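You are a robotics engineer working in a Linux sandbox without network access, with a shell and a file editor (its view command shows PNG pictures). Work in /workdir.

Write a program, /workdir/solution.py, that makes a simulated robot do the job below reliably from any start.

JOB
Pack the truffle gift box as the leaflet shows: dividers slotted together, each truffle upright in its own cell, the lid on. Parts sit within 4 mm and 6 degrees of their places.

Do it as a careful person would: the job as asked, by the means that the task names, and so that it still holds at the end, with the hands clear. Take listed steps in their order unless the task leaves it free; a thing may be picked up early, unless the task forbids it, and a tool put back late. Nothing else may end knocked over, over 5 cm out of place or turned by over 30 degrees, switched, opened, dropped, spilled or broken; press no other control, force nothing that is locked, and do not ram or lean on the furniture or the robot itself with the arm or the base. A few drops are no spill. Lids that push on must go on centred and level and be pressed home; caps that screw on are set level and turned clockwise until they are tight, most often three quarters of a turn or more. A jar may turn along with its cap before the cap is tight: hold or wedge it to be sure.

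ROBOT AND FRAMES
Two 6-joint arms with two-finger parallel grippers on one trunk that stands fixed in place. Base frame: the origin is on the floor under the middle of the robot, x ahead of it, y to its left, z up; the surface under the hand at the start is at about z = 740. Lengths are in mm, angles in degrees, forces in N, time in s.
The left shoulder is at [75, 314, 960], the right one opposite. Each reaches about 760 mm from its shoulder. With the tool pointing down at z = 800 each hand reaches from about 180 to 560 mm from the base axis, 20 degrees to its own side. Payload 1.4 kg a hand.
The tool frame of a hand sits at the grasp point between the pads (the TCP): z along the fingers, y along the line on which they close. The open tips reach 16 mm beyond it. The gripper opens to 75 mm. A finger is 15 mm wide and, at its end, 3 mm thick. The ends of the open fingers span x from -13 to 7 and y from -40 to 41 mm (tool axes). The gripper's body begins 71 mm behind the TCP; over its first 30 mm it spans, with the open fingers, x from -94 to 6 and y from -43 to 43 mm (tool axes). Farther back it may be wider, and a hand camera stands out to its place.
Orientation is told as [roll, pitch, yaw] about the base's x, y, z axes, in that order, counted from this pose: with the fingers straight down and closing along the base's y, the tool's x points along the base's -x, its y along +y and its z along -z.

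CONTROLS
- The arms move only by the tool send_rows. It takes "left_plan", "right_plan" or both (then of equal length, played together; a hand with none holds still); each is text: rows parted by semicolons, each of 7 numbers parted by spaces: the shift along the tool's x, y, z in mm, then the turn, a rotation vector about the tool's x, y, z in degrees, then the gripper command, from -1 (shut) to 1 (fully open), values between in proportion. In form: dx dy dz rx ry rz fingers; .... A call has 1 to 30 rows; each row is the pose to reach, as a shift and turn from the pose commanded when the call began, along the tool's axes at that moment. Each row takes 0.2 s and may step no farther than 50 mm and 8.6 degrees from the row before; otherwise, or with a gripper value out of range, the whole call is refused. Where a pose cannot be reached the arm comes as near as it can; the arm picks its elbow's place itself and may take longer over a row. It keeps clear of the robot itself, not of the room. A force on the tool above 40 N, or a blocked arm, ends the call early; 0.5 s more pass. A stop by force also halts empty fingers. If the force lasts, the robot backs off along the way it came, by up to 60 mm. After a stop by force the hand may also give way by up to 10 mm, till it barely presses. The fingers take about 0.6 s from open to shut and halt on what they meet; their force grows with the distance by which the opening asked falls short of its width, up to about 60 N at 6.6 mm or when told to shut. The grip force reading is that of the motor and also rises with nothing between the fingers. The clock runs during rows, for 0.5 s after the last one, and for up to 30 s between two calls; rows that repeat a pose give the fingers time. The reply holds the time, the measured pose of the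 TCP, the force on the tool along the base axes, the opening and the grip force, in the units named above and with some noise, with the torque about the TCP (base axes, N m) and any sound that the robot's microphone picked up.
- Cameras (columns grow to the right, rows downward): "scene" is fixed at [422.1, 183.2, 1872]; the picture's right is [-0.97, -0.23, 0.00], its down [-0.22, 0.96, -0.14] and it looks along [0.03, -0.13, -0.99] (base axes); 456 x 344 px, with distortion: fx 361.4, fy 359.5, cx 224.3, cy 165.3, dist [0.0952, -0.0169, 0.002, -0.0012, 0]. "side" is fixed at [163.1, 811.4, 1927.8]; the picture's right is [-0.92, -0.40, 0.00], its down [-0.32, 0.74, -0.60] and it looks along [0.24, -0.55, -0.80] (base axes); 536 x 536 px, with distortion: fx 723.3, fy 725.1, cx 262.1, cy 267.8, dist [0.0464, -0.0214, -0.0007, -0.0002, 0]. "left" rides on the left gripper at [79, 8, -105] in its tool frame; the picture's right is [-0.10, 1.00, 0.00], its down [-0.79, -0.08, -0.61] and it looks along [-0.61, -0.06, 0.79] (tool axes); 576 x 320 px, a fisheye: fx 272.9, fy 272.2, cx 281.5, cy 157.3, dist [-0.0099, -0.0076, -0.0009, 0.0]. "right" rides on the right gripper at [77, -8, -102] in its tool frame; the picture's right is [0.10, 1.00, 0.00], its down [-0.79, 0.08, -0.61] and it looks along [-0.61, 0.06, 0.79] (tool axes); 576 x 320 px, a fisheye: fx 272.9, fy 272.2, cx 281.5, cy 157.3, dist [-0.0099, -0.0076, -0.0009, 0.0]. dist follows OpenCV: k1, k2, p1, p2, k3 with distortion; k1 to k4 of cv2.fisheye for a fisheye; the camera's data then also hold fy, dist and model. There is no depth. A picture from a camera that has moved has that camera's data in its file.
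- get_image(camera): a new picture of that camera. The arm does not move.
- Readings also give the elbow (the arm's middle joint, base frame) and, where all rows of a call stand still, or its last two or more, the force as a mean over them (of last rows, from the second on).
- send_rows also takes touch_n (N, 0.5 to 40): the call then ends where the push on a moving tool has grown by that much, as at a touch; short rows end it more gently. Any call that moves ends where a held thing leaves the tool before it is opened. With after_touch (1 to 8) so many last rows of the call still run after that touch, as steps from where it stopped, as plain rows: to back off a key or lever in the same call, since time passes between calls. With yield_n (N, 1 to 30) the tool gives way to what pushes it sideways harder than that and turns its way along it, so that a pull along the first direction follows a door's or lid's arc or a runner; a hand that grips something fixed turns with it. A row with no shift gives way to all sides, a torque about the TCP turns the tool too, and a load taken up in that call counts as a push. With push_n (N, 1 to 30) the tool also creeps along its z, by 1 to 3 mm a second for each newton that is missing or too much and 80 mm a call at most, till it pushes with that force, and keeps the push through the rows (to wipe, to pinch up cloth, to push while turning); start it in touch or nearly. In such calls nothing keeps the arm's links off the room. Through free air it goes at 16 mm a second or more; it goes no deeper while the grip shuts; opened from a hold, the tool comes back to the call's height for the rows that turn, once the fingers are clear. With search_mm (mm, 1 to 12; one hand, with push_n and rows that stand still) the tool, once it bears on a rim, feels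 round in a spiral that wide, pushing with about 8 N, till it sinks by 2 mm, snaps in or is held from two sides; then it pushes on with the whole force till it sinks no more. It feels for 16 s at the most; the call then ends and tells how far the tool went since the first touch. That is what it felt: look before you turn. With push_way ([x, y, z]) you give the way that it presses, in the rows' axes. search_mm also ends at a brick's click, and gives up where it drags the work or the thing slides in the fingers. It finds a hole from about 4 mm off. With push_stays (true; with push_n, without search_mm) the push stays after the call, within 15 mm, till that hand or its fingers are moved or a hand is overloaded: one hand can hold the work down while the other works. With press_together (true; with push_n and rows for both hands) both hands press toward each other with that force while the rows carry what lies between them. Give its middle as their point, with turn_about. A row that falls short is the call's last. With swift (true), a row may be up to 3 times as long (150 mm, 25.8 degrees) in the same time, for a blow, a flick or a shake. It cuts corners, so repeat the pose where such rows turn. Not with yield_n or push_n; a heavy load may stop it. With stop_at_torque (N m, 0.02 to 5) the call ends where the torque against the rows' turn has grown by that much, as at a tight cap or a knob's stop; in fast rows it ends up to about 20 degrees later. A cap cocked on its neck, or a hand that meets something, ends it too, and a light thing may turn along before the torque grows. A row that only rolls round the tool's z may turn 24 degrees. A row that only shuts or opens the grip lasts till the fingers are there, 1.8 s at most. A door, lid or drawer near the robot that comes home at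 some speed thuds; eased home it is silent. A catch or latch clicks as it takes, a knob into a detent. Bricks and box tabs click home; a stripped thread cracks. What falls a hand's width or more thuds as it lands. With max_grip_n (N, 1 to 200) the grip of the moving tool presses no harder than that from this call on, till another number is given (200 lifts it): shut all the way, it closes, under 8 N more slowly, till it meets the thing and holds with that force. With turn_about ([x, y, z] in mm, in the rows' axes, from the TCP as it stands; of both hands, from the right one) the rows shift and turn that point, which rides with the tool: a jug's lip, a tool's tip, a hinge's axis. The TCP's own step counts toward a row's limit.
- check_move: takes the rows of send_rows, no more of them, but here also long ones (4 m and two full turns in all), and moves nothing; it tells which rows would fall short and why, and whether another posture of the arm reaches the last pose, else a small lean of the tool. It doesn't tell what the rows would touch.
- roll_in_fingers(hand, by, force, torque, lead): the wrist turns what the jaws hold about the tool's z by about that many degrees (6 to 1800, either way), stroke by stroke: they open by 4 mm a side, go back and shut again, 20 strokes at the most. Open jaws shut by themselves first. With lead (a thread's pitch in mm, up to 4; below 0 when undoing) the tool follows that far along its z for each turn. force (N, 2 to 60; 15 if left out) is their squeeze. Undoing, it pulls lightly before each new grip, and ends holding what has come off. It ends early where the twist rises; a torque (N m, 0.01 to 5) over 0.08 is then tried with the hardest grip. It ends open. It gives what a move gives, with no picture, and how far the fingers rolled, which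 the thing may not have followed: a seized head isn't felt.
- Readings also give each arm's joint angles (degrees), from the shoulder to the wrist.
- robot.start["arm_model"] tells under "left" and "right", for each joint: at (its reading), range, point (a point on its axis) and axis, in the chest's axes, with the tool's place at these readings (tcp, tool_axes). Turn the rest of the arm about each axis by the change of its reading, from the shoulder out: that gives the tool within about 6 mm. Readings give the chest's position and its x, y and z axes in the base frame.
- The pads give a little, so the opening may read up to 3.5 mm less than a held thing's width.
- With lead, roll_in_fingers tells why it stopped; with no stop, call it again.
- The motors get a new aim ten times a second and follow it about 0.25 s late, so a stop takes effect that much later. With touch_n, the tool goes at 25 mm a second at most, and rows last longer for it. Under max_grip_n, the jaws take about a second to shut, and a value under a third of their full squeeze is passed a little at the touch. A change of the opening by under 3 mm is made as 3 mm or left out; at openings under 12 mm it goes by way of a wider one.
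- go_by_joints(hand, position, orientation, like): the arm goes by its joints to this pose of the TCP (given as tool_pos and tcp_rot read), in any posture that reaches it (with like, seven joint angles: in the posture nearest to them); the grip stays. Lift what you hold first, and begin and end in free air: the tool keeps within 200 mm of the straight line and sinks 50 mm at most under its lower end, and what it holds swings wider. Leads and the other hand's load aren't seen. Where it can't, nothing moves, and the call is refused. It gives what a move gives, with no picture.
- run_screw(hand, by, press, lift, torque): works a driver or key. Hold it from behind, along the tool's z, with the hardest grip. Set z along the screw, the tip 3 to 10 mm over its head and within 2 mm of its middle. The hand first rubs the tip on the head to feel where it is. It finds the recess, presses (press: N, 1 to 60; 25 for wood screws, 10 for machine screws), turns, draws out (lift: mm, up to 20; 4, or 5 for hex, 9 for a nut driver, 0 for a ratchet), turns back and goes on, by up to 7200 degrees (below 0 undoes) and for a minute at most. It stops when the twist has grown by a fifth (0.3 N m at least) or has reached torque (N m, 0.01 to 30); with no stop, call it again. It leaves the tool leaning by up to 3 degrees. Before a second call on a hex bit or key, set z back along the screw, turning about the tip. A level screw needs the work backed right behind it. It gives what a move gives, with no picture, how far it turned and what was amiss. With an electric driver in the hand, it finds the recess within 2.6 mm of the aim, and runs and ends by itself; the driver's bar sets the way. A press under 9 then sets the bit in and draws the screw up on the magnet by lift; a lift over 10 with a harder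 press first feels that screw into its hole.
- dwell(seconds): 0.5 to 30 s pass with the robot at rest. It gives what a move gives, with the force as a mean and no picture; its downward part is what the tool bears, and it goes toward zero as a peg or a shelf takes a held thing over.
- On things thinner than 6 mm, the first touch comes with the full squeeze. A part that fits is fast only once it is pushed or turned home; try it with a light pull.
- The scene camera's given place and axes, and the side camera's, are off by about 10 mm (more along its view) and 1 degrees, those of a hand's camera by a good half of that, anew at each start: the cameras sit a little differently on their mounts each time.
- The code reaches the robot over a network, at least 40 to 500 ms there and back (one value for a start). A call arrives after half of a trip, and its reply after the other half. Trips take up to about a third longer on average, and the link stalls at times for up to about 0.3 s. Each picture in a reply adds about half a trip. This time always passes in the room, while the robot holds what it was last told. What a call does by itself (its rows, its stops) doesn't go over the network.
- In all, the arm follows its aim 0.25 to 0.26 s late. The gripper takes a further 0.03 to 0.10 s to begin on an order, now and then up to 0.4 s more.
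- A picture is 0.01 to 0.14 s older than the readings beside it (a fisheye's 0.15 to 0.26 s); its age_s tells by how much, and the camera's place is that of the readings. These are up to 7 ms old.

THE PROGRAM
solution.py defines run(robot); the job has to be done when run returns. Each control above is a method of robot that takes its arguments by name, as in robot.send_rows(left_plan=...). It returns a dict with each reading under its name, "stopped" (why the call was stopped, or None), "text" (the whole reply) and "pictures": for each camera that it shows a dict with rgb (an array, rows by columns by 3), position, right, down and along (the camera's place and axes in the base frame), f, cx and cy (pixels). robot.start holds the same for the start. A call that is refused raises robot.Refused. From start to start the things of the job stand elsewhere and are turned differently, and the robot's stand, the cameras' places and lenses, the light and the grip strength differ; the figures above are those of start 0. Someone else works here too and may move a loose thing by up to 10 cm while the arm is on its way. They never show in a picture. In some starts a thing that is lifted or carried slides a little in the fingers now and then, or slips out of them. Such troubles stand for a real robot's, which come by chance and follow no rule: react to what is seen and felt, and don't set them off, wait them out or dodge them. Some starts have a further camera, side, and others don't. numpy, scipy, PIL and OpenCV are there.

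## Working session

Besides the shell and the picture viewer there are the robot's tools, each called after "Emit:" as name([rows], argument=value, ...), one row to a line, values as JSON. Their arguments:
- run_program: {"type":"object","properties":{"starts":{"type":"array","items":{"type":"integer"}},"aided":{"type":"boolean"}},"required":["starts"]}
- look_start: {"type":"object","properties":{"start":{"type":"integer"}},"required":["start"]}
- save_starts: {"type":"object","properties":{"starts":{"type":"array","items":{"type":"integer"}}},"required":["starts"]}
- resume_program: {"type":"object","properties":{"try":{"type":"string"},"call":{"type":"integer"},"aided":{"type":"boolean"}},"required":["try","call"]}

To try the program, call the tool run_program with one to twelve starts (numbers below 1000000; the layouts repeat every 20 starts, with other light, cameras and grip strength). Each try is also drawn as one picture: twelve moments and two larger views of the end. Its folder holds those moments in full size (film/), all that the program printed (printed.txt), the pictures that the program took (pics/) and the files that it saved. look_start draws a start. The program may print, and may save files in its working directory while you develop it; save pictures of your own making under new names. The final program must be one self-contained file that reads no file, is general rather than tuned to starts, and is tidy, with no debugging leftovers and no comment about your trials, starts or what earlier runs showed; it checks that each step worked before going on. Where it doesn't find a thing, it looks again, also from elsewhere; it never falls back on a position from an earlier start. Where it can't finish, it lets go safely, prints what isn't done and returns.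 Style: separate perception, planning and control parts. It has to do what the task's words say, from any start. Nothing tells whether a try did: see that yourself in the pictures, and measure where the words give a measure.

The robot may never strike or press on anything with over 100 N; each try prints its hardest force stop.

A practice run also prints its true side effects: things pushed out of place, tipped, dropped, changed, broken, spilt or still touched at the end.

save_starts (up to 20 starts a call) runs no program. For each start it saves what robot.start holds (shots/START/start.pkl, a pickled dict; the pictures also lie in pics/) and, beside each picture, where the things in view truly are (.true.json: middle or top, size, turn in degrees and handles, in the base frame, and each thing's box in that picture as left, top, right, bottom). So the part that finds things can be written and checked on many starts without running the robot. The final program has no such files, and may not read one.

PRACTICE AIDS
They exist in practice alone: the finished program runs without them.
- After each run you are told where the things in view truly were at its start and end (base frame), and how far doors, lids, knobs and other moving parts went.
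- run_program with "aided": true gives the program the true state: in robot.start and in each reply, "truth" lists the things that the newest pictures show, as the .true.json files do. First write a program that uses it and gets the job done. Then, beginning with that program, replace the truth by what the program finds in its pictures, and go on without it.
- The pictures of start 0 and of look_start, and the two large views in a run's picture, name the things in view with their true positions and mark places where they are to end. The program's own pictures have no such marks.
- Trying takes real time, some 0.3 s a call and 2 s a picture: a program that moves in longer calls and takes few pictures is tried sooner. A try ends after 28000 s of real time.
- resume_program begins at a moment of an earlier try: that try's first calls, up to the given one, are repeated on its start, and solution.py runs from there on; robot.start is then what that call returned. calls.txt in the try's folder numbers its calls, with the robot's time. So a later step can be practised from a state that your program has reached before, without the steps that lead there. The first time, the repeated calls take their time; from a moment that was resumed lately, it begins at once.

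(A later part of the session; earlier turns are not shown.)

Emit:
run_program(starts=[6033,6035], aided=true)

```text
start 6033: the program ran to its end; ended at 260 s after 180 calls; force stops 0; side effects: none; picture: runs/075_start6033/film.png
truly, at the start (base frame, mm): gift box middle [558.0, 17.0, 759.0], turned -55.0 degrees; long divider middle [658.0, 350.0, 759.0], turned -90.0 degrees; long divider middle [698.0, 350.0, 759.0], turned -90.0 degrees; short divider middle [448.0, -275.0, 759.0], turned -90.0 degrees; short divider middle [483.0, -275.0, 759.0], turned -90.0 degrees; short divider middle [518.0, -275.0, 759.0], turned -90.0 degrees; carob truffle middle [468.0, 437.0, 763.0], turned -90.0 degrees; carob truffle middle [468.0, 379.0, 763.0], turned -90.0 degrees; carob truffle middle [468.0, 321.0, 763.0], turned -90.0 degrees; carob truffle middle [468.0, 263.0, 763.0], turned -90.0 degrees; coconut truffle middle [528.0, 437.0, 763.0], turned -90.0 degrees; coconut truffle middle [528.0, 379.0, 763.0], turned -90.0 degrees; coconut truffle middle [528.0, 321.0, 763.0], turned -90.0 degrees; coconut truffle middle [528.0, 263.0, 763.0], turned -90.0 degrees; raspberry truffle middle [588.0, 437.0, 763.0], turned -90.0 degrees; raspberry truffle middle [588.0, 379.0, 763.0], turned -90.0 degrees
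truly, at the end (base frame, mm): gift box middle [558.0, 17.0, 759.0], turned -55.0 degrees; long divider middle [658.0, 350.0, 759.0], turned -90.0 degrees; long divider middle [698.0, 350.0, 759.0], turned -90.0 degrees; short divider middle [448.0, -275.0, 759.0], turned -90.0 degrees; short divider middle [483.0, -275.0, 759.0], turned -90.0 degrees; short divider middle [518.0, -275.0, 759.0], turned -90.0 degrees; carob truffle middle [468.0, 437.0, 763.0], turned -90.0 degrees; carob truffle middle [468.0, 379.0, 763.0], turned -90.0 degrees; carob truffle middle [468.0, 321.0, 763.0], turned -90.0 degrees; carob truffle middle [468.0, 263.0, 763.0], turned -90.0 degrees; coconut truffle middle [528.0, 437.0, 763.0], turned -90.0 degrees; coconut truffle middle [528.0, 379.0, 763.0], turned -90.0 degrees; coconut truffle middle [528.0, 321.0, 763.0], turned -90.0 degrees; coconut truffle middle [528.0, 263.0, 763.0], turned -90.0 degrees; raspberry truffle middle [588.0, 437.0, 763.0], turned -90.0 degrees; raspberry truffle middle [588.0, 379.0, 763.0], turned -90.0 degrees
plain 30.2:34.0>30.0>27.1 30.5:34.0>31.0>27.1 30.8:34.0>31.0>28.1 31.1:35.0>31.0>28.1 31.4:35.0>32.0>28.1 31.8:35.0>32.0>29.0 32.3:36.0>32.0>29.0
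V2 30.2:34.0>30.0>27.1 30.5:34.0>31.0>28.1 30.8:34.0>31.0>28.1 31.1:35.0>31.0>28.1 31.4:35.0>32.0>29.0 31.8:35.0>32.0>29.0 32.3:36.0>32.0>29.0
V2b 30.2:34.0>30.0>27.1 30.5:34.0>31.0>28.1 30.8:34.0>31.0>28.1 31.1:35.0>31.0>28.1 31.4:35.0>32.0>29.0 31.8:35.0>32.0>29.0 32.3:36.0>32.0>29.0
V3 30.2:34.0>30.0>27.1 30.5:34.0>31.0>28.1 30.8:34.0>31.0>28.1 31.1:35.0>31.0>28.1 31.4:35.0>32.0>29.0 31.8:35.0>32.0>29.0 32.3:36.0>32.0>29.0
V4 30.2:34.0>30.0>27.1 30.5:34.0>31.0>28.1 30.8:34.0>31.0>28.1 31.1:35.0>31.0>28.1 31.4:35.0>32.0>29.0 31.8:35.0>32.0>29.0 32.3:36.0>32.0>29.0
direct from 45 30.2 30.0 30.0 30.0 30.0
direct from 45 30.5 31.0 31.0 31.0 31.0
direct from 45 30.8 31.0 31.0 31.0 31.0
direct from 45 31.1 31.0 31.0 31.0 31.0

start 6035: the program ran to its end; ended at 226 s after 180 calls; force stops 0; side effects: none; picture: runs/075_start6035/film.png
truly, at the start (base frame, mm): gift box middle [576.0, 33.0, 759.0], turned -86.0 degrees; long divider middle [658.0, 350.0, 759.0], turned -90.0 degrees; long divider middle [698.0, 350.0, 759.0], turned -90.0 degrees; short divider middle [448.0, -275.0, 759.0], turned -90.0 degrees; short divider middle [483.0, -275.0, 759.0], turned -90.0 degrees; short divider middle [518.0, -275.0, 759.0], turned -90.0 degrees; carob truffle middle [468.0, 437.0, 763.0], turned -90.0 degrees; carob truffle middle [468.0, 379.0, 763.0], turned -90.0 degrees; carob truffle middle [468.0, 321.0, 763.0], turned -90.0 degrees; carob truffle middle [468.0, 263.0, 763.0], turned -90.0 degrees; coconut truffle middle [528.0, 437.0, 763.0], turned -90.0 degrees; coconut truffle middle [528.0, 379.0, 763.0], turned -90.0 degrees; coconut truffle middle [528.0, 321.0, 763.0], turned -90.0 degrees; coconut truffle middle [528.0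, 263.0, 763.0], turned -90.0 degrees; raspberry truffle middle [588.0, 437.0, 763.0], turned -90.0 degrees; raspberry truffle middle [588.0, 379.0, 763.0], turned -90.0 degrees
truly, at the end (base frame, mm): gift box middle [576.0, 33.0, 759.0], turned -86.0 degrees; long divider middle [658.0, 350.0, 759.0], turned -90.0 degrees; long divider middle [698.0, 350.0, 759.0], turned -90.0 degrees; short divider middle [448.0, -275.0, 759.0], turned -90.0 degrees; short divider middle [483.0, -275.0, 759.0], turned -90.0 degrees; short divider middle [518.0, -275.0, 759.0], turned -90.0 degrees; carob truffle middle [468.0, 437.0, 763.0], turned -90.0 degrees; carob truffle middle [468.0, 379.0, 763.0], turned -90.0 degrees; carob truffle middle [468.0, 321.0, 763.0], turned -90.0 degrees; carob truffle middle [468.0, 263.0, 763.0], turned -90.0 degrees; coconut truffle middle [528.0, 437.0, 763.0], turned -90.0 degrees; coconut truffle middle [528.0, 379.0, 763.0], turned -90.0 degrees; coconut truffle middle [528.0, 321.0, 763.0], turned -90.0 degrees; coconut truffle middle [528.0, 263.0, 763.0], turned -90.0 degrees; raspberry truffle middle [588.0, 437.0, 763.0], turned -90.0 degrees; raspberry truffle middle [588.0, 379.0, 763.0], turned -90.0 degrees
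plain 30.2:34.0>29.9>27.0 30.5:34.0>30.9>27.0 30.8:34.0>30.9>28.1 31.1:35.0>30.9>28.1 31.4:35.0>32.0>28.1 31.8:35.0>32.0>29.1 32.3:36.0>32.0>29.1
V2 30.2:34.0>29.9>27.0 30.5:34.0>30.9>28.1 30.8:34.0>30.9>28.1 31.1:35.0>30.9>28.1 31.4:35.0>32.0>29.1 31.8:35.0>32.0>29.1 32.3:36.0>32.0>29.1
V2b 30.2:34.0>29.9>27.0 30.5:34.0>30.9>28.1 30.8:34.0>30.9>28.1 31.1:35.0>30.9>28.1 31.4:35.0>32.0>29.1 31.8:35.0>32.0>29.1 32.3:36.0>32.0>29.1
V3 30.2:34.0>29.9>27.0 30.5:34.0>30.9>28.1 30.8:34.0>30.9>28.1 31.1:35.0>30.9>28.1 31.4:35.0>32.0>29.1 31.8:35.0>32.0>29.1 32.3:36.0>32.0>29.1
V4 30.2:34.0>29.9>27.0 30.5:34.0>30.9>28.1 30.8:34.0>30.9>28.1 31.1:35.0>30.9>28.1 31.4:35.0>32.0>29.1 31.8:35.0>32.0>29.1 32.3:36.0>32.0>29.1
direct from 45 30.2 29.9 29.9 29.9 29.9
direct from 45 30.5 30.9 30.9 30.9 30.9
direct from 45 30.8 30.9 30.9 30.9 30.9
direct from 45 31.1 30.9 30.9 30.9 30.9
```

```bash
cd /workdir && tail -n 8 runs/074_start6033/printed.txt | cut -c1-900; grep -n -B4 -A3 " pinch " runs/074_start6033/notes.txt | head -60 | cut -c1-200
```

```text
0 430 ..........
-22 190 ..........
-22 273 ..........
-22 350 ..........
-22 430 ..........
car [27.6]27.1/7.0 27.1/6.4 | car [27.6]27.1/6.4 27.1/6.5 | car [27.6]26.7/6.1 26.7/6.1 | car [27.6]28.1/2.8 28.1/2.6 | coc [27.6]28.1/2.9 28.1/3.5 | coc [27.6]27.1/7.5 27.1/7.2 | coc [27.6]26.7/5.6 26.7/6.3 | coc [27.6]28.1/2.6 28.1/2.9 | ras [27.6]27.1/6.9 27.1/7.3 | ras [27.6]27.1/7.0 27.1/7.2 | ras [27.6]26.7/6.2 26.7/6.0 | ras [27.6]28.1/2.7 28.1/1.9 | 
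car ng left the tool; the commanded pose is now the measured one | car [27.6]27.1/6.9 27.1/6.6 | car [27.6]26.7/6.0 26.7/6.2 | car [27.6]28.1/2.8 28.1/3.4 | coc [27.6]27.1/7.0 27.1/6.6 | coc [27.6]27.1/7.1 27.1/6.8 | coc [27.6]27.1/7.4 27.1/7.3 | ras [27.6]27.1/7.5 27.1/7.5 | ras [27.6]27.1/6.6 27.1/6.5 | ras [27.6]26.7/6.1 26.7/6.1 | ras [27.6]28.1/2.0 28.1/2.3 | coc ng left the tool; the commanded pose is now the measured one | 
car ng left the tool; the commanded pose is now the measured one | car [27.6]27.1/6.6 27.1/6.6 | car [27.6]26.7/7.1 26.7/6.0 | car [27.6]28.1/3.2 28.1/2.1 | coc [27.6]27.1/6.8 27.1/6.4 | coc [27.6]27.1/6.6 27.1/6.9 | coc [27.6]27.1/7.1 27.1/7.1 | ras ng left the tool; the commanded pose is now the measured one | ras ng left the tool; the commanded pose is now the measured one | ras [27.6]27.7/2.3 27.7/2.2 | ras [27.6]28.1/2.2 28.1/1.9 | coc [27.6]27.1/6.6 27.1/6.4 | 
206- 436   68 reach [-0.11 -0.37  0.03  0.08 -0.04 -0.3 ]
207- 437   69 move left [320.91 257.9  775.73] [-0.39 -0.03 -0.37 -0.15  0.08 -0.03] [ 0.4  0.1 -0.4] 0.00 34.00 None
208- 438   71 move left [320.81 258.   775.73] [-0.49  0.07 -0.37 -0.15  0.08 -0.03] [-0.5  0.3  0.2] 0.10 31.00 None
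209- 439   72 move left [320.91 257.9  775.72] [-0.39 -0.03 -0.37 -0.06  0.06  0.01] [ 0.2 -0.1 -0.1] 7.00 27.10 None
210: 439   72 pinch 27.60 27.10 7.00
211- 440   74 move left [320.51 258.   836.22] [-0.79  0.07  0.13 -0.06  0.06 -0.09] [-0.4 -0.1 -3.1] 6.70 27.10 None
212- 441   77 move left [322.23 258.98 836.3 ] [ 0.91  1.07  0.23 -0.1  -0.24  0.41] [-3.5  0.5  0.2] 6.40 27.10 None
213- 442   80 move left [321.92 258.2  779.2 ] [ 0.82 -0.26  1.29 -0.09 -0.18  0.1 ] [-0.9 -0.1  1.1] 7.30 27.10 None
--
222- 448   89 reach [ 0.33 -1.53  0.39 -0.19 -0.19 -0.13]
223- 449   90 move left [323.75 314.9  775.48] [-0.26 -0.41 -0.77 -0.07  0.18 -0.02] [-2.1  0.4  1.8] 0.00 34.00 None
224- 450   91 move left [324.36 315.2  775.97] [ 0.34 -0.11 -0.27 -0.07  0.08 -0.02] [-2.4  0.5  1. ] 0.00 31.00 None
225- 451   93 move left [324.55 314.81 776.07] [ 0.54 -0.51 -0.17 -0.07  0.08 -0.02] [-0.5  1.  -0.4] 6.40 27.10 None
226: 451   93 pinch 27.60 27.10 6.40
227- 452   95 move left [324.24 314.41 834.88] [ 0.24 -0.91 -1.37 -0.16  0.08 -0.05] [ 0.6 -0.4 -2.9] 6.70 27.10 None
228- 453   98 move left [323.15 315.01 835.76] [-0.86 -0.31 -0.47  0.03  0.09  0.22] [-3.1  1.   0.6] 6.50 27.10 None
229- 454  101 move left [325.1  317.37 779.35] [0.85 1.04 1.09 0.09 0.01 0.13] [-0.4 -1.1  1.8] 6.70 27.10 None
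--
238- 460  110 reach [ 1.46 -0.84  0.64  0.09 -0.2  -0.01]
239- 461  111 move left [328.6  375.88 776.29] [ 0.92  0.65 -0.19 -0.02 -0.05  0.18] [-3.1 -1.4  2. ] 0.00 34.00 None
240- 462  112 move left [327.59 375.08 776.39] [-0.08 -0.15 -0.09 -0.02 -0.05  0.18] [ 1.9  0.9 -1.4] 0.00 31.00 None
241- 463  113 move left [328.58 375.18 776.48] [ 0.92 -0.05  0.01  0.01 -0.15  0.08] [ 1.6  0.3 -0.2] 6.10 26.70 None
242: 463  113 pinch 27.60 26.70 6.10
243- 464  115 move left [328.1  375.68 834.4 ] [ 0.42  0.45 -2.09 -0.04  0.04  0.18] [ 0.6 -0.6 -3.3] 6.10 26.70 None
244- 465  117 move left [324.3  375.18 833.6 ] [-3.38 -0.05 -2.89  0.02  0.16  0.42] [-2.4 -1.3  0.9] 6.10 26.70 None
245- 466  119 move left [328.09 375.68 779.2 ] [-0.06  0.29  0.66 -0.08  0.32  0.21] [-0.7 -0.1  0.8] 6.50 26.70 None
--
254- 472  126 reach [ 0.68 -1.14  1.05 -0.02 -0.    0.29]
255- 473  127 move left [331.41 432.41 776.89] [ 0.38 -0.2   0.49 -0.02 -0.01  0.04] [-0.9 -1.1 -0.7] 0.10 34.60 None
256- 474  128 move left [331.81 432.61 776.69] [ 0.78  0.    0.29 -0.02 -0.01  0.04] [-2.9 -1.1  0.7] 0.20 30.70 None
257- 475  129 move left [331.81 432.61 776.79] [ 0.78  0.    0.39 -0.02 -0.01 -0.06] [-0.7  0.4  1.6] 2.80 28.10 None
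258: 475  129 pinch 27.60 28.10 2.80
259- 476  131 move left [332.01 432.91 834.79] [ 0.98  0.3  -1.61 -0.06  0.08  0.14] [ 1.1  0.  -2.1] 2.40 28.10 None
260- 477  133 move left [331.14 433.61 835.34] [ 0.08  1.   -1.01  0.28 -0.43  0.07] [-2.9 -1.2  0.2] 2.60 28.10 None
261- 478  135 move left [331.71 432.91 780.01] [ 0.57 -0.1   1.05 -0.09  0.31 -0.32] [-0.4  0.5  1.2] 2.70 28.10 None
--
270- 484  142 reach [-0.77  0.16  0.64 -0.2   0.46 -0.38]
271- 485  143 move left [379.81 254.59 776.1 ] [-0.76 -0.37 -0.42 -0.05  0.12 -0.01] [0.7 0.  0.3] 0.00 34.30 None
272- 486  144 move left [380.62 254.88 776.2 ] [ 0.04 -0.07 -0.32 -0.15  0.03  0.06] [-2.   0.4  0.9] 0.10 31.40 None
273- 487  145 move left [380.72 254.98 776.3 ] [ 0.14  0.03 -0.22 -0.15  0.03  0.06] [-0.4  0.4  0.2] 2.90 28.10 None
274: 487  145 pinch 27.60 28.10 2.90
275- 488  147 move left [379.32 255.67 834.61] [-1.26  0.73 -1.92 -0.14  0.13  0.06] [-1.2  0.7 -1.9] 0.40 28.70 None
276- 489  148 move left [379.63 255.67 834.9 ] [-0.96  0.73 -1.62 -0.15  0.03  0.06] [-0.1 -0.2 -2.3] 2.90 28.10 None
277- 490  150 move left [379.61 254.49 835.39] [-0.96 -0.47 -1.12 -0.18 -0.16  0.36] [-3.8  0.9 -0.1] 3.50 28.10 None
--
287- 497  159 reach [-0.07 -0.56  0.97  0.11  0.02  0.12]
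288- 498  160 move left [384.47 313.05 776.59] [ 0.33  0.29 -0.01 -0.29 -0.06 -0.17] [-0.2 -0.3  2.1] 0.10 34.00 None
289- 499  161 move left [384.57 312.95 776.69] [ 0.43  0.19  0.09 -0.29 -0.06 -0.27] [-0.6 -0.5 -0.2] 0.10 31.00 None
290- 500  163 move left [384.67 312.65 776.59] [ 0.53 -0.11 -0.01 -0.29 -0.06 -0.27] [0.  0.4 1.3] 7.50 27.10 None
291: 500  163 pinch 27.60 27.10 7.50
292- 501  164 move left [383.66 312.46 834.79] [-0.47 -0.31 -1.81 -0.29  0.04 -0.37] [ 1.3  0.2 -3.3] 7.70 27.10 None
293- 502  166 move left [385.17 312.86 836.05] [ 1.03  0.09 -0.51 -0.09 -0.26  0.1 ] [-3.2 -0.7  0.5] 7.20 27.10 None
294- 503  168 move left [382.76 312.37 778.58] [-1.22 -0.55 -0.3  -0.18  0.1  -0.34] [-0.8  0.   1.5] 7.20 27.10 None
--
303- 509  175 reach [ 0.17 -0.74  0.42 -0.03  0.17  0.09]
304- 510  176 move left [387.32 371.24 776.65] [ 0.07  0.16  0.29 -0.01  0.06  0.03] [-1.2 -0.1 -0.1] 0.00 34.00 None
305- 511  176 move left [387.22 371.24 776.35] [-0.03  0.16 -0.01 -0.01  0.06  0.03] [-0.6 -1.2  0.7] 0.00 31.00 None
306- 512  178 move left [387.32 371.34 776.55] [ 0.07  0.26  0.19 -0.01  0.06  0.13] [-0.7 -0.2 -1.2] 5.60 26.70 None
307: 512  178 pinch 27.60 26.70 5.60
308- 513  180 move left [387.43 371.74 834.06] [ 0.17  0.66 -2.31 -0.03  0.15  0.13] [ 0.1  0.8 -2.6] 6.20 26.70 None
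```

```bash
cd /workdir && tail -n 6 runs/070_start6035/printed.txt | cut -c1-1200; tail -n 5 runs/073_start6033/printed.txt | cut -c1-900; tail -n 5 runs/072_start6033/printed.txt | cut -c1-900; cat src/55_plan.py
```

```text
resumed /workdir/runs/062_start6035/cp_18.pkl
car 27.5/4.2 27.5/4.7 27.5/4.3 27.5/3.9 27.5/4.3 | car 27.4/5.2 27.9/2.7 27.9/2.5 27.9/3.0 27.9/2.8 | car 27.4/2.7 27.4/2.9 27.4/3.0 27.4/3.4 27.4/3.2 | car 27.4/4.8 27.4/5.7 27.4/4.9 27.4/5.1 27.4/5.2 | coc 27.4/4.8 27.4/5.1 27.4/5.0 27.4/5.0 27.4/5.4 | coc 27.9/3.1 27.9/3.6 27.9/3.4 27.9/3.3 27.9/3.6 | coc 27.4/2.7 27.4/2.6 27.4/2.9 27.4/2.9 27.4/3.1 | coc 27.2/5.0 27.2/5.0 27.2/5.0 27.2/4.6 27.2/5.5 | ras 27.9/3.9 27.9/3.2 27.9/4.0 27.9/3.6 27.9/3.8 | ras 27.5/3.8 27.5/4.0 27.5/3.7 27.5/4.1 27.5/4.0 | ras 27.2/3.4 27.2/3.6 27.2/3.8 27.2/3.4 27.2/3.8 | ras 27.5/3.0 27.5/2.6 27.5/3.1 27.5/2.6 27.5/3.3 | 
car 26.4/6.3 26.4/5.3 26.4/5.9 26.4/5.6 26.4/5.8 | car 27.9/2.9 27.9/2.5 27.9/2.9 27.9/3.4 27.9/2.6 | car 27.4/3.4 27.4/3.3 27.4/3.2 27.4/3.1 27.4/3.1 | car 27.4/4.5 27.4/4.9 27.4/4.9 27.4/5.1 27.4/5.5 | coc 27.4/5.0 27.4/4.4 27.4/5.7 27.4/5.2 27.4/5.7 | coc 27.9/3.8 27.9/3.4 27.9/3.4 27.9/3.1 27.9/3.0 | coc 27.4/2.9 27.4/3.2 27.4/2.7 27.4/2.6 27.4/3.1 | coc 27.9/2.3 27.9/2.6 27.9/3.1 27.9/3.0 27.9/2.8 | ras 27.5/4.2 27.5/4.2 27.5/4.4 27.5/4.3 27.5/4.0 | ras 27.4/4.8 27.4/4.6 27.4/5.2 27.4/5.7 27.4/5.3 | ras 27.0/4.1 27.0/3.9 27.0/4.4 27.0/4.6 27.0/4.1 | ras 28.2/1.6 28.2/1.3 28.2/1.7 28.2/1.2 28.2/1.4 | 
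car 27.0/6.0 27.2/6.1 27.2/6.0 27.2/6.4 27.2/6.3 | car 27.5/1.4 27.5/2.1 27.5/1.7 27.5/2.2 27.5/2.4 | car 27.0/3.8 27.0/3.4 27.0/4.1 27.0/4.0 27.0/3.8 | car 27.9/4.0 27.9/3.8 27.9/3.7 27.9/3.7 27.9/3.9 | coc 27.5/4.1 27.5/4.1 27.5/4.2 27.5/4.4 27.5/4.3 | coc 27.4/4.8 27.4/4.7 27.4/4.7 27.4/5.1 27.4/4.8 | coc 27.7/2.2 27.7/1.8 27.7/2.0 27.7/2.3 27.7/1.7 | coc 27.4/4.2 27.4/4.0 27.4/4.3 27.4/3.9 27.4/4.1 | ras 27.4/6.3 27.4/5.5 27.4/5.2 27.4/5.6 27.4/5.3 | ras 27.9/3.2 27.9/3.3 27.9/2.7 27.9/3.7 27.9/3.5 | ras 27.4/3.4 27.4/2.4 27.4/3.2 27.4/2.4 27.4/2.9 | ras 27.0/4.0 27.0/3.7 27.0/4.2 27.0/4.1 27.0/4.1 | 
car 26.9/5.0 26.9/4.6 26.9/5.0 26.9/4.5 26.9/4.9 | car 27.5/3.7 27.4/3.1 27.4/3.9 27.4/3.9 27.4/2.9 | car 27.4/5.0 27.4/5.3 27.4/5.0 27.4/4.5 27.4/5.0 | car 26.9/3.8 26.9/3.3 26.9/3.2 26.9/2.8 26.9/3.2 | coc 27.5/3.7 27.5/4.1 27.5/3.6 27.5/4.2 27.5/3.9 | coc 27.4/5.0 27.4/4.4 27.4/4.4 27.4/5.0 27.4/4.8 | coc 27.7/2.0 27.7/1.8 27.7/1.9 27.7/1.8 27.7/2.0 | coc 27.4/4.4 27.4/4.3 27.4/3.8 27.4/4.6 27.4/4.1 | ras 27.4/5.3 27.4/4.8 27.4/4.7 27.4/5.2 27.4/5.1 | ras 27.9/3.2 27.9/3.3 27.9/3.2 27.9/3.0 27.9/3.5 | ras 27.4/2.9 27.4/2.7 27.4/2.8 27.4/2.8 27.4/3.2 | ras 27.7/2.1 27.7/1.3 27.7/2.4 27.7/2.4 27.7/2.0 | 
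closing direct 45.9 45.9>[27.0]>26.7 45.9>[27.8]>26.7 45.5>[28.3]>26.7 45.9>[31.0]>30.0
closing direct 45.0 44.9>[27.0]>27.1 44.9>[27.8]>29.0 45.5>[28.3]>29.4 44.9>[31.0]>29.0
closing direct 44.0 43.9>[27.0]>25.1 43.9>[27.8]>25.7 44.6>[28.3]>28.4 43.9>[31.0]>31.7
30.0:29.7>[27.2]>25.7 30.0:29.7>[27.8]>26.7 30.5:30.7>[27.2]>26.7 30.5:30.7>[27.8]>27.7 31.1:30.7>[27.2]>26.7 31.1:30.7>[27.8]>26.7 31.6:31.7>[27.2]>27.7 31.6:31.7>[27.8]>27.7 32.5:32.7>[27.2]>25.7 32.5:32.7>[27.8]>26.7 33.5:33.7>[27.2]>26.7 33.5:33.7>[27.8]>26.7
[0.0]
car 29.0>29.0/0.0 28.4>29.0/0.0 27.8>27.4/0.1 27.2>27.4/0.1 26.6>26.4/0.0 27.4/0.1 27.4/0.1 27.4/0.1
coc 29.0>29.4/0.1 28.4>28.7/1.5 27.8>28.1/3.0 27.2>27.7/3.6 ng left the tool; the commanded pose is now the measured one
coc 29.0>29.0/0.2 28.4>29.0/0.1 27.8>28.1/0.8 27.2>27.7/2.4 26.6>27.4/3.4 ng left the tool; the commanded pose is now the measured one
ras 29.0>29.4/0.0 28.4>28.7/1.3 27.8>28.1/2.7 27.2>28.1/3.6 26.6>27.1/7.1 27.7/3.7 27.7/3.7 27.7/3.8
ras 29.0>28.7/0.2 28.4>28.7/0.1 27.8>28.1/1.2 27.2>27.7/2.5 26.6>27.4/3.4 ng left the tool; the commanded pose is now the measured one


# ======================================================================
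# Planning
# ======================================================================

WORK_PLACE = (400.0, 10.0)
TOLERANCE = 2.6                               # a truffle that is seen farther off is centred anew
JOLTED = 3.8                                  # the same under the lid, which has to come off for it
CLEAR = BOX_SIZE[2] + 36                      # a carried card's foot above the table
HOVER = RIB_TOP + 2.5                         # the same, just before it meets a slot
IN_CELL = 2 * TRUFFLE_RADIUS + 1.5            # an opening that frees a truffle and still fits a cell
AROUND = 45.0                                 # an opening that goes round a free-standing truffle
PINCH = 27.6                                  # an opening at which the pads hold a truffle with about 3 N
STROKE = 3.3                                  # just over the least step that the jaws make
GENTLE = 1.5                                  # the grip's limit where the jaws feel their way to a truffle
ASTRIDE = CARD_HEIGHT + 12                    # an opening that goes round a lying card
PITCHES = (20, 0, 38, -22)                    # the last two have the camera or the gripper's body just over the box
RELEASE = (1.2, 0.0, 5.5)                     # where a truffle is let go: high, so that the open fingers don't wedge
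LID_LEAD = (-0.6, 0.8, 0.0)                   # the lid is aimed inward, since friction takes a sinking hand outward
IN_PLANE = np.array([1, 0, 1, 0, 1, 0])       # how a card can move between the pads
WINDOW = (RIB_TOP + BOX_SIZE[2]) / 2          # between the dividers' tops and the box's rim

# Places from which to look at the box: ahead, aside, height, yaw.
INTO_CELLS = [(-20, 45, 100, -30), (-20, -45, 100, 30)]
ROUND_BOX = [(-110, -60, 150, 35), (-170, 40, 130, -15), (40, 0, 130, 0)] + INTO_CELLS
# The same for a dropped card.
ROUND_CARD = [(0, 40, 98, -35), (-40, 0, 98, 0), (0, -40, 98, 35)]
# The same for a tray. Each survey shifts them otherwise, so that the fingers hide other parts of it.
ROUND_TRAY = np.array([(-90, 50, 130, -45), (-125, 0, 130, 0), (-90, -50, 130, 45)])
SURVEY_SHIFTS = [(0, 0, 0, 0), (40, 25, 0, 0), (40, -25, 0, 0), (0, 35, 25, -10), (0, -35, 25, 10), (65, 0, 15, 0)]

# The leaflet: the parts in their order, as (kind, place in the box's frame).
PATTERN = {"carob": [(1.5, 1), (-1.5, 1), (1.5, -1), (-1.5, -1)],
           "coconut": [(1.5, 0), (-1.5, 0), (0.5, 1), (-0.5, -1)],
           "raspberry": [(0.5, 0), (-0.5, 0), (-0.5, 1), (0.5, -1)]}
DIVIDERS = ([("long divider", flat_pose(0, v * CELL, BOX_WALL, 0)) for v in (0.5, -0.5)]
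            + [("short divider", flat_pose(u * CELL, 0, BOX_WALL, 90)) for u in (0, 1, -1)])
TRUFFLES = [(kind, flat_pose(u * CELL, v * CELL, BOX_WALL, 90 if v else 0)) for kind in PATTERN for u, v in PATTERN[kind]]


def parking_pose(side):
    return tool_pose((280, 310 * side, TABLE_Z + 130))


def at_work_place(box, within, turned):
    return np.hypot(*(box.pose[:2, 3] - WORK_PLACE)) < within and abs(wrap(heading(box.pose) - 90, 180)) < turned


def bearing(arm, T):
    x, y = T[:2, 3] - arm.chain.root[:2]
    return np.degrees(np.arctan2(y, x))


def facing(T, direction):
    """The pose of a thing that is alike end for end, with its x axis as near to the direction as can be."""
    return T @ turn(z=180) if abs(wrap(heading(T) - direction)) > 90 else T


def facing_on(site, place, direction):
    return inverse(site.pose) @ facing(site.pose @ place, direction)


def tips_at(point, yaw=0.0, pitch=0.0, roll=0.0):
    """The tool pose that has its fingertips at the point."""
    return tool_pose(point, yaw, pitch, roll) @ shift(z=-FINGERTIP)


def least_lean(arm, make, most=45):
    """Of the poses make(angle), that with the least angle which the arm reaches."""
    return next((make(angle) for angle in range(0, most, 2) if arm.reaches(make(angle))), make(most))


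def viewpoint(arm, T, ahead, aside, height, yaw=0.0, pitch=10.0):
    """A tool pose near this place, told as the arm faces it."""
    frame = flat_pose(*T[:2, 3], TABLE_Z, bearing(arm, T))
    return least_lean(arm, lambda more: frame @ tool_pose((ahead, aside, height), yaw, pitch + more))


def watching_pose(arm, box):
    """Beside the box, clear of the other hand."""
    x, y = box.pose[:2, 3]
    return tool_pose((x - 10, y + 185 * arm.side, TABLE_Z + 125), -25 * arm.side, 16)


def lidding_pose(box):
    """Over the box, turned as the hand that brings the lid."""
    return facing(box.pose, 90) @ turn(z=-90) @ tool_pose((-30, 0, 105), pitch=15)


def wall_grip(arm, end, depth):
    """The tool pose that pinches the box's wall at this end, in that end's frame."""
    wall = (BOX_SIZE[0] - BOX_WALL / 2, 0, BOX_SIZE[2] - depth)
    return inverse(end) @ least_lean(arm, lambda pitch: end @ tips_at(wall, -90 * arm.side, 18 + pitch))


def card_grip(card, along=0.0, depth=9.0, pitch=0.0, roll=0.0):
    """The tool pose whose fingers straddle a standing card's top."""
    return card @ shift(along, 0, CARD_HEIGHT - depth / 2) @ tips_at((0, 0, 0), 0, pitch, roll) @ shift(z=depth / 2)


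def card_pinch(shape, roll=0.0):
    """How a card is held, in its own frame: a long one with an end in view, a short one so that the fingers fit a cell."""
    along, pitch = (-24, 0) if shape is LONG_DIVIDER else (-4, 12)
    return card_grip(np.eye(4), along, pitch=pitch, roll=roll)


def card_rest(shape, place):
    """Where a card can be stood askew in the box, to make it level in the fingers."""
    if shape is LONG_DIVIDER:
        return place @ turn(z=24)
    way = 1 if place[:2, 3] @ place[:2, 1] < 1 else -1
    return flat_pose(0, 0, BOX_WALL + CARD_HEIGHT, heading(place) + 45 * way)


def centred(held, point):
    """A thing's pose in the tool frame once the fingers have shut on this point of it."""
    return shift(y=-apply(held, point)[1]) @ held


def at_height(T, z):
    return shift(z=z - T[2, 3]) @ T


def truffle_grip(cell):
    """How a truffle is held for this cell, in its own frame: the hand leans clear of the walls."""
    u, v = cell[:2, 3]
    corner = abs(u) > CELL and abs(v) > CELL / 2
    return tips_at(Truffle.CENTRE, pitch=20, roll=9 * np.sign(cell[:2, 3] @ cell[:2, 1]) * corner) @ shift(z=2.5)


def clearance(points, parts):
    """How far the points stay above the table and off these parts, (shape, pose) each."""
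    gaps = [points[..., 2].min(-1) - TABLE_Z]
    for shape, T in parts:
        local = apply(inverse(T), points)
        gaps += [np.maximum(low - local, local - high).max(-1).min(-1) for low, high in shape.blocks]
    return np.min(gaps, 0)


def obstacles(sites, goal):
    """The sites and all on them but the truffle at the goal, which two of them may list."""
    return [(shape, T) for shape, T in parts_of(sites)
            if not isinstance(shape, Truffle) or np.linalg.norm((T - goal)[:3, 3]) > TRUFFLE_RADIUS]


def facing_arm(arm, T):
    return flat_pose(*T[:3, 3], bearing(arm, T))


def is_ready(arm, tray, truffle, box):
    """Whether a truffle stands upright on the tray, with room for the fingers."""
    T = facing_arm(arm, tray.pose @ truffle.place)
    room = clearance(apply(T @ stray_grip(0, 20), hand_points(AROUND)), obstacles([tray, box], T))
    note("room", float(room))
    return truffle.shape is TRUFFLE and truffle.place[2, 3] > 1 and room > 1


def stray_grip(yaw, pitch, roll=0.0):
    return tips_at(Truffle.CENTRE, yaw, pitch, roll) @ shift(z=4)


def righting_grips(arm, T, axis, parts):
    """How to take a truffle that lies at T with its top along the axis, and how to hold it when it is set down.

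    The hand stands it up by changing its own pitch; what tilt is left, the cup's flat foot takes out.
    """
    def tilt_left(grip, pitch):
        return np.degrees(np.arccos(np.clip(rotate(stray_grip(0, pitch) @ inverse(grip), axis)[2], -1, 1)))

    options, points = [], hand_points(AROUND - 3)
    for yaw, pitch, roll in product(range(0, 360, 15), PITCHES, (0, -12, 12)):
        grip, away = stray_grip(yaw, pitch, roll), abs(wrap(heading(T) + yaw - bearing(arm, T)))
        if away < 110 and arm.reaches(T @ grip) and arm.reaches(shift(z=60) @ T @ grip):
            left, last = min((max(tilt_left(grip, last), 15) + abs(last - 20) / 20, last) for last in PITCHES)
            room = min(clearance(apply(T @ grip, points), parts), 6)
            cost = left + away / 20 + abs(pitch - 20) / 20 + abs(roll) / 6 - 3 * room - 30 * min(room, 0)
            options.append((cost, yaw, pitch, roll, last))
    if not options:
        raise Trouble("can't reach a stray truffle")
    _, *angles, last = min(options)
    note("righting", min(options))
    return stray_grip(*angles), stray_grip(0, last)


def meeting_place(giver, box, lean=20.0, short=0.0):
    """Where a card is passed to the other hand: beyond the box, across the giver's arm, and leaning away from it."""
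    spot = shift(y=-125 * giver.side) @ box.pose
    frame = flat_pose(*spot[:2, 3], TABLE_Z + 85, bearing(giver, spot)) @ shift(-short)
    return frame @ turn(z=90 * giver.side) @ turn(x=lean * giver.side)


def edge_pinch(arm, site, card, box, parts):
    """How a lying card is taken by its edges, in its own frame, so that there is room for both hands."""
    T, meeting, options = site.pose @ card.place, meeting_place(arm, box), []
    other_hand = KDTree(apply(card_pinch(card.shape, -lean_of(meeting) / 2), hand_points(18)))
    roll = wrap(90 - lean_of(T), 180) / 2
    tips = (0, 0, -3.5 - CARD_HEIGHT / 2 * abs(np.radians(roll)))
    for along, yaw, pitch in product(np.linspace(-1, 1, 15) * (card.shape.half - 9), (0, 180), (0, 15)):
        grip = shift(along, 0, CARD_HEIGHT / 2) @ turn(x=roll - 90 * arm.side) @ tips_at(tips, yaw, pitch)
        points = apply(grip, hand_points(ASTRIDE))
        room = min(clearance(apply(shift(z=5) @ T, points), parts), other_hand.query(points)[0].min() - 6, 5)
        if room > 0 and all(arm.reaches(place @ grip, 6) for place in (T, shift(z=60) @ T, meeting)):
            options.append((room - abs(along) / 30 - pitch / 5, grip))
    if not options:
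        raise Trouble("can't get at the lost " + card.kind)
    note("edges", [(round(float(o[0]), 1), int(o[1][0, 3])) for o in options])
    return max(options, key=lambda option: option[0])[1]


def free_spot(arm, tray, grip, parts):
    """A place on the tray where the hand can set a truffle down with this grip."""
    spots = [facing_arm(arm, tray.pose @ pose(point)) for point in tray_grid(-30)[::8, ::8].reshape(-1, 3)]
    points = np.vstack([apply(grip, hand_points(AROUND)), Truffle.CENTRE + 25 * ALL_ROUND[:200:5]])
    spots = [T for T in spots if arm.reaches(T @ grip) and arm.reaches(shift(z=70) @ T @ grip)]
    if not spots:
        raise Trouble("can't reach the " + tray.name)
    others = [(shape, T) for shape, T in parts if shape is not TRAY]
    roomiest = max(spots, key=lambda T: min(clearance(apply(T, points), others), 14) - apart(T, tray.pose) / 100)
    return inverse(tray.pose) @ roomiest


def centring_pinch(arm, box, truffle, cell):
    """The tool pose, in the box's frame, and the opening at which the closing fingers push a truffle to its cell's middle.

    They close along the larger part of its offset, and stay as high on its top as that offset needs.
    """
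    off = truffle.place[:2, 3] - cell[:2, 3]
    frame = facing_on(box, flat_pose(*cell[:3, 3], 90 if abs(off[0]) > abs(off[1]) else 0), -45 * arm.side)
    along, across = off @ frame[:2, :2]
    outward = cell[:2, 3] @ frame[:2, 1]
    roll = 5 * np.sign(outward) * (abs(outward) > 0.75 * CELL)
    half = np.clip(IN_CELL / 2 - 1 - abs(across), 9, 11.3)
    middle, height = Truffle.CENTRE + (along / 2, 0, 0), np.sqrt(TRUFFLE_RADIUS ** 2 - half ** 2)
    tool = least_lean(arm, lambda pitch: box.pose @ frame @ tips_at(middle, 0, pitch, roll) @ shift(z=-height))
    return inverse(box.pose) @ tool, 2 * half - 1.5


def lid_seat(box):
    return facing_on(box, shift(z=BOX_SIZE[2] - LID_SKIRT), 90)


def knob_grip(arm, places):
    """How the lid is held so that the arm reaches these places with it, in its own frame."""
    lid, knob = max(places, key=lambda T: apart(T, pose(arm.chain.root))), (0, 0, (KNOB_FOOT + KNOB_TOP) / 2)
    return inverse(lid) @ least_lean(arm, lambda pitch: lid @ tips_at(knob, -90, pitch) @ shift(z=9))
```

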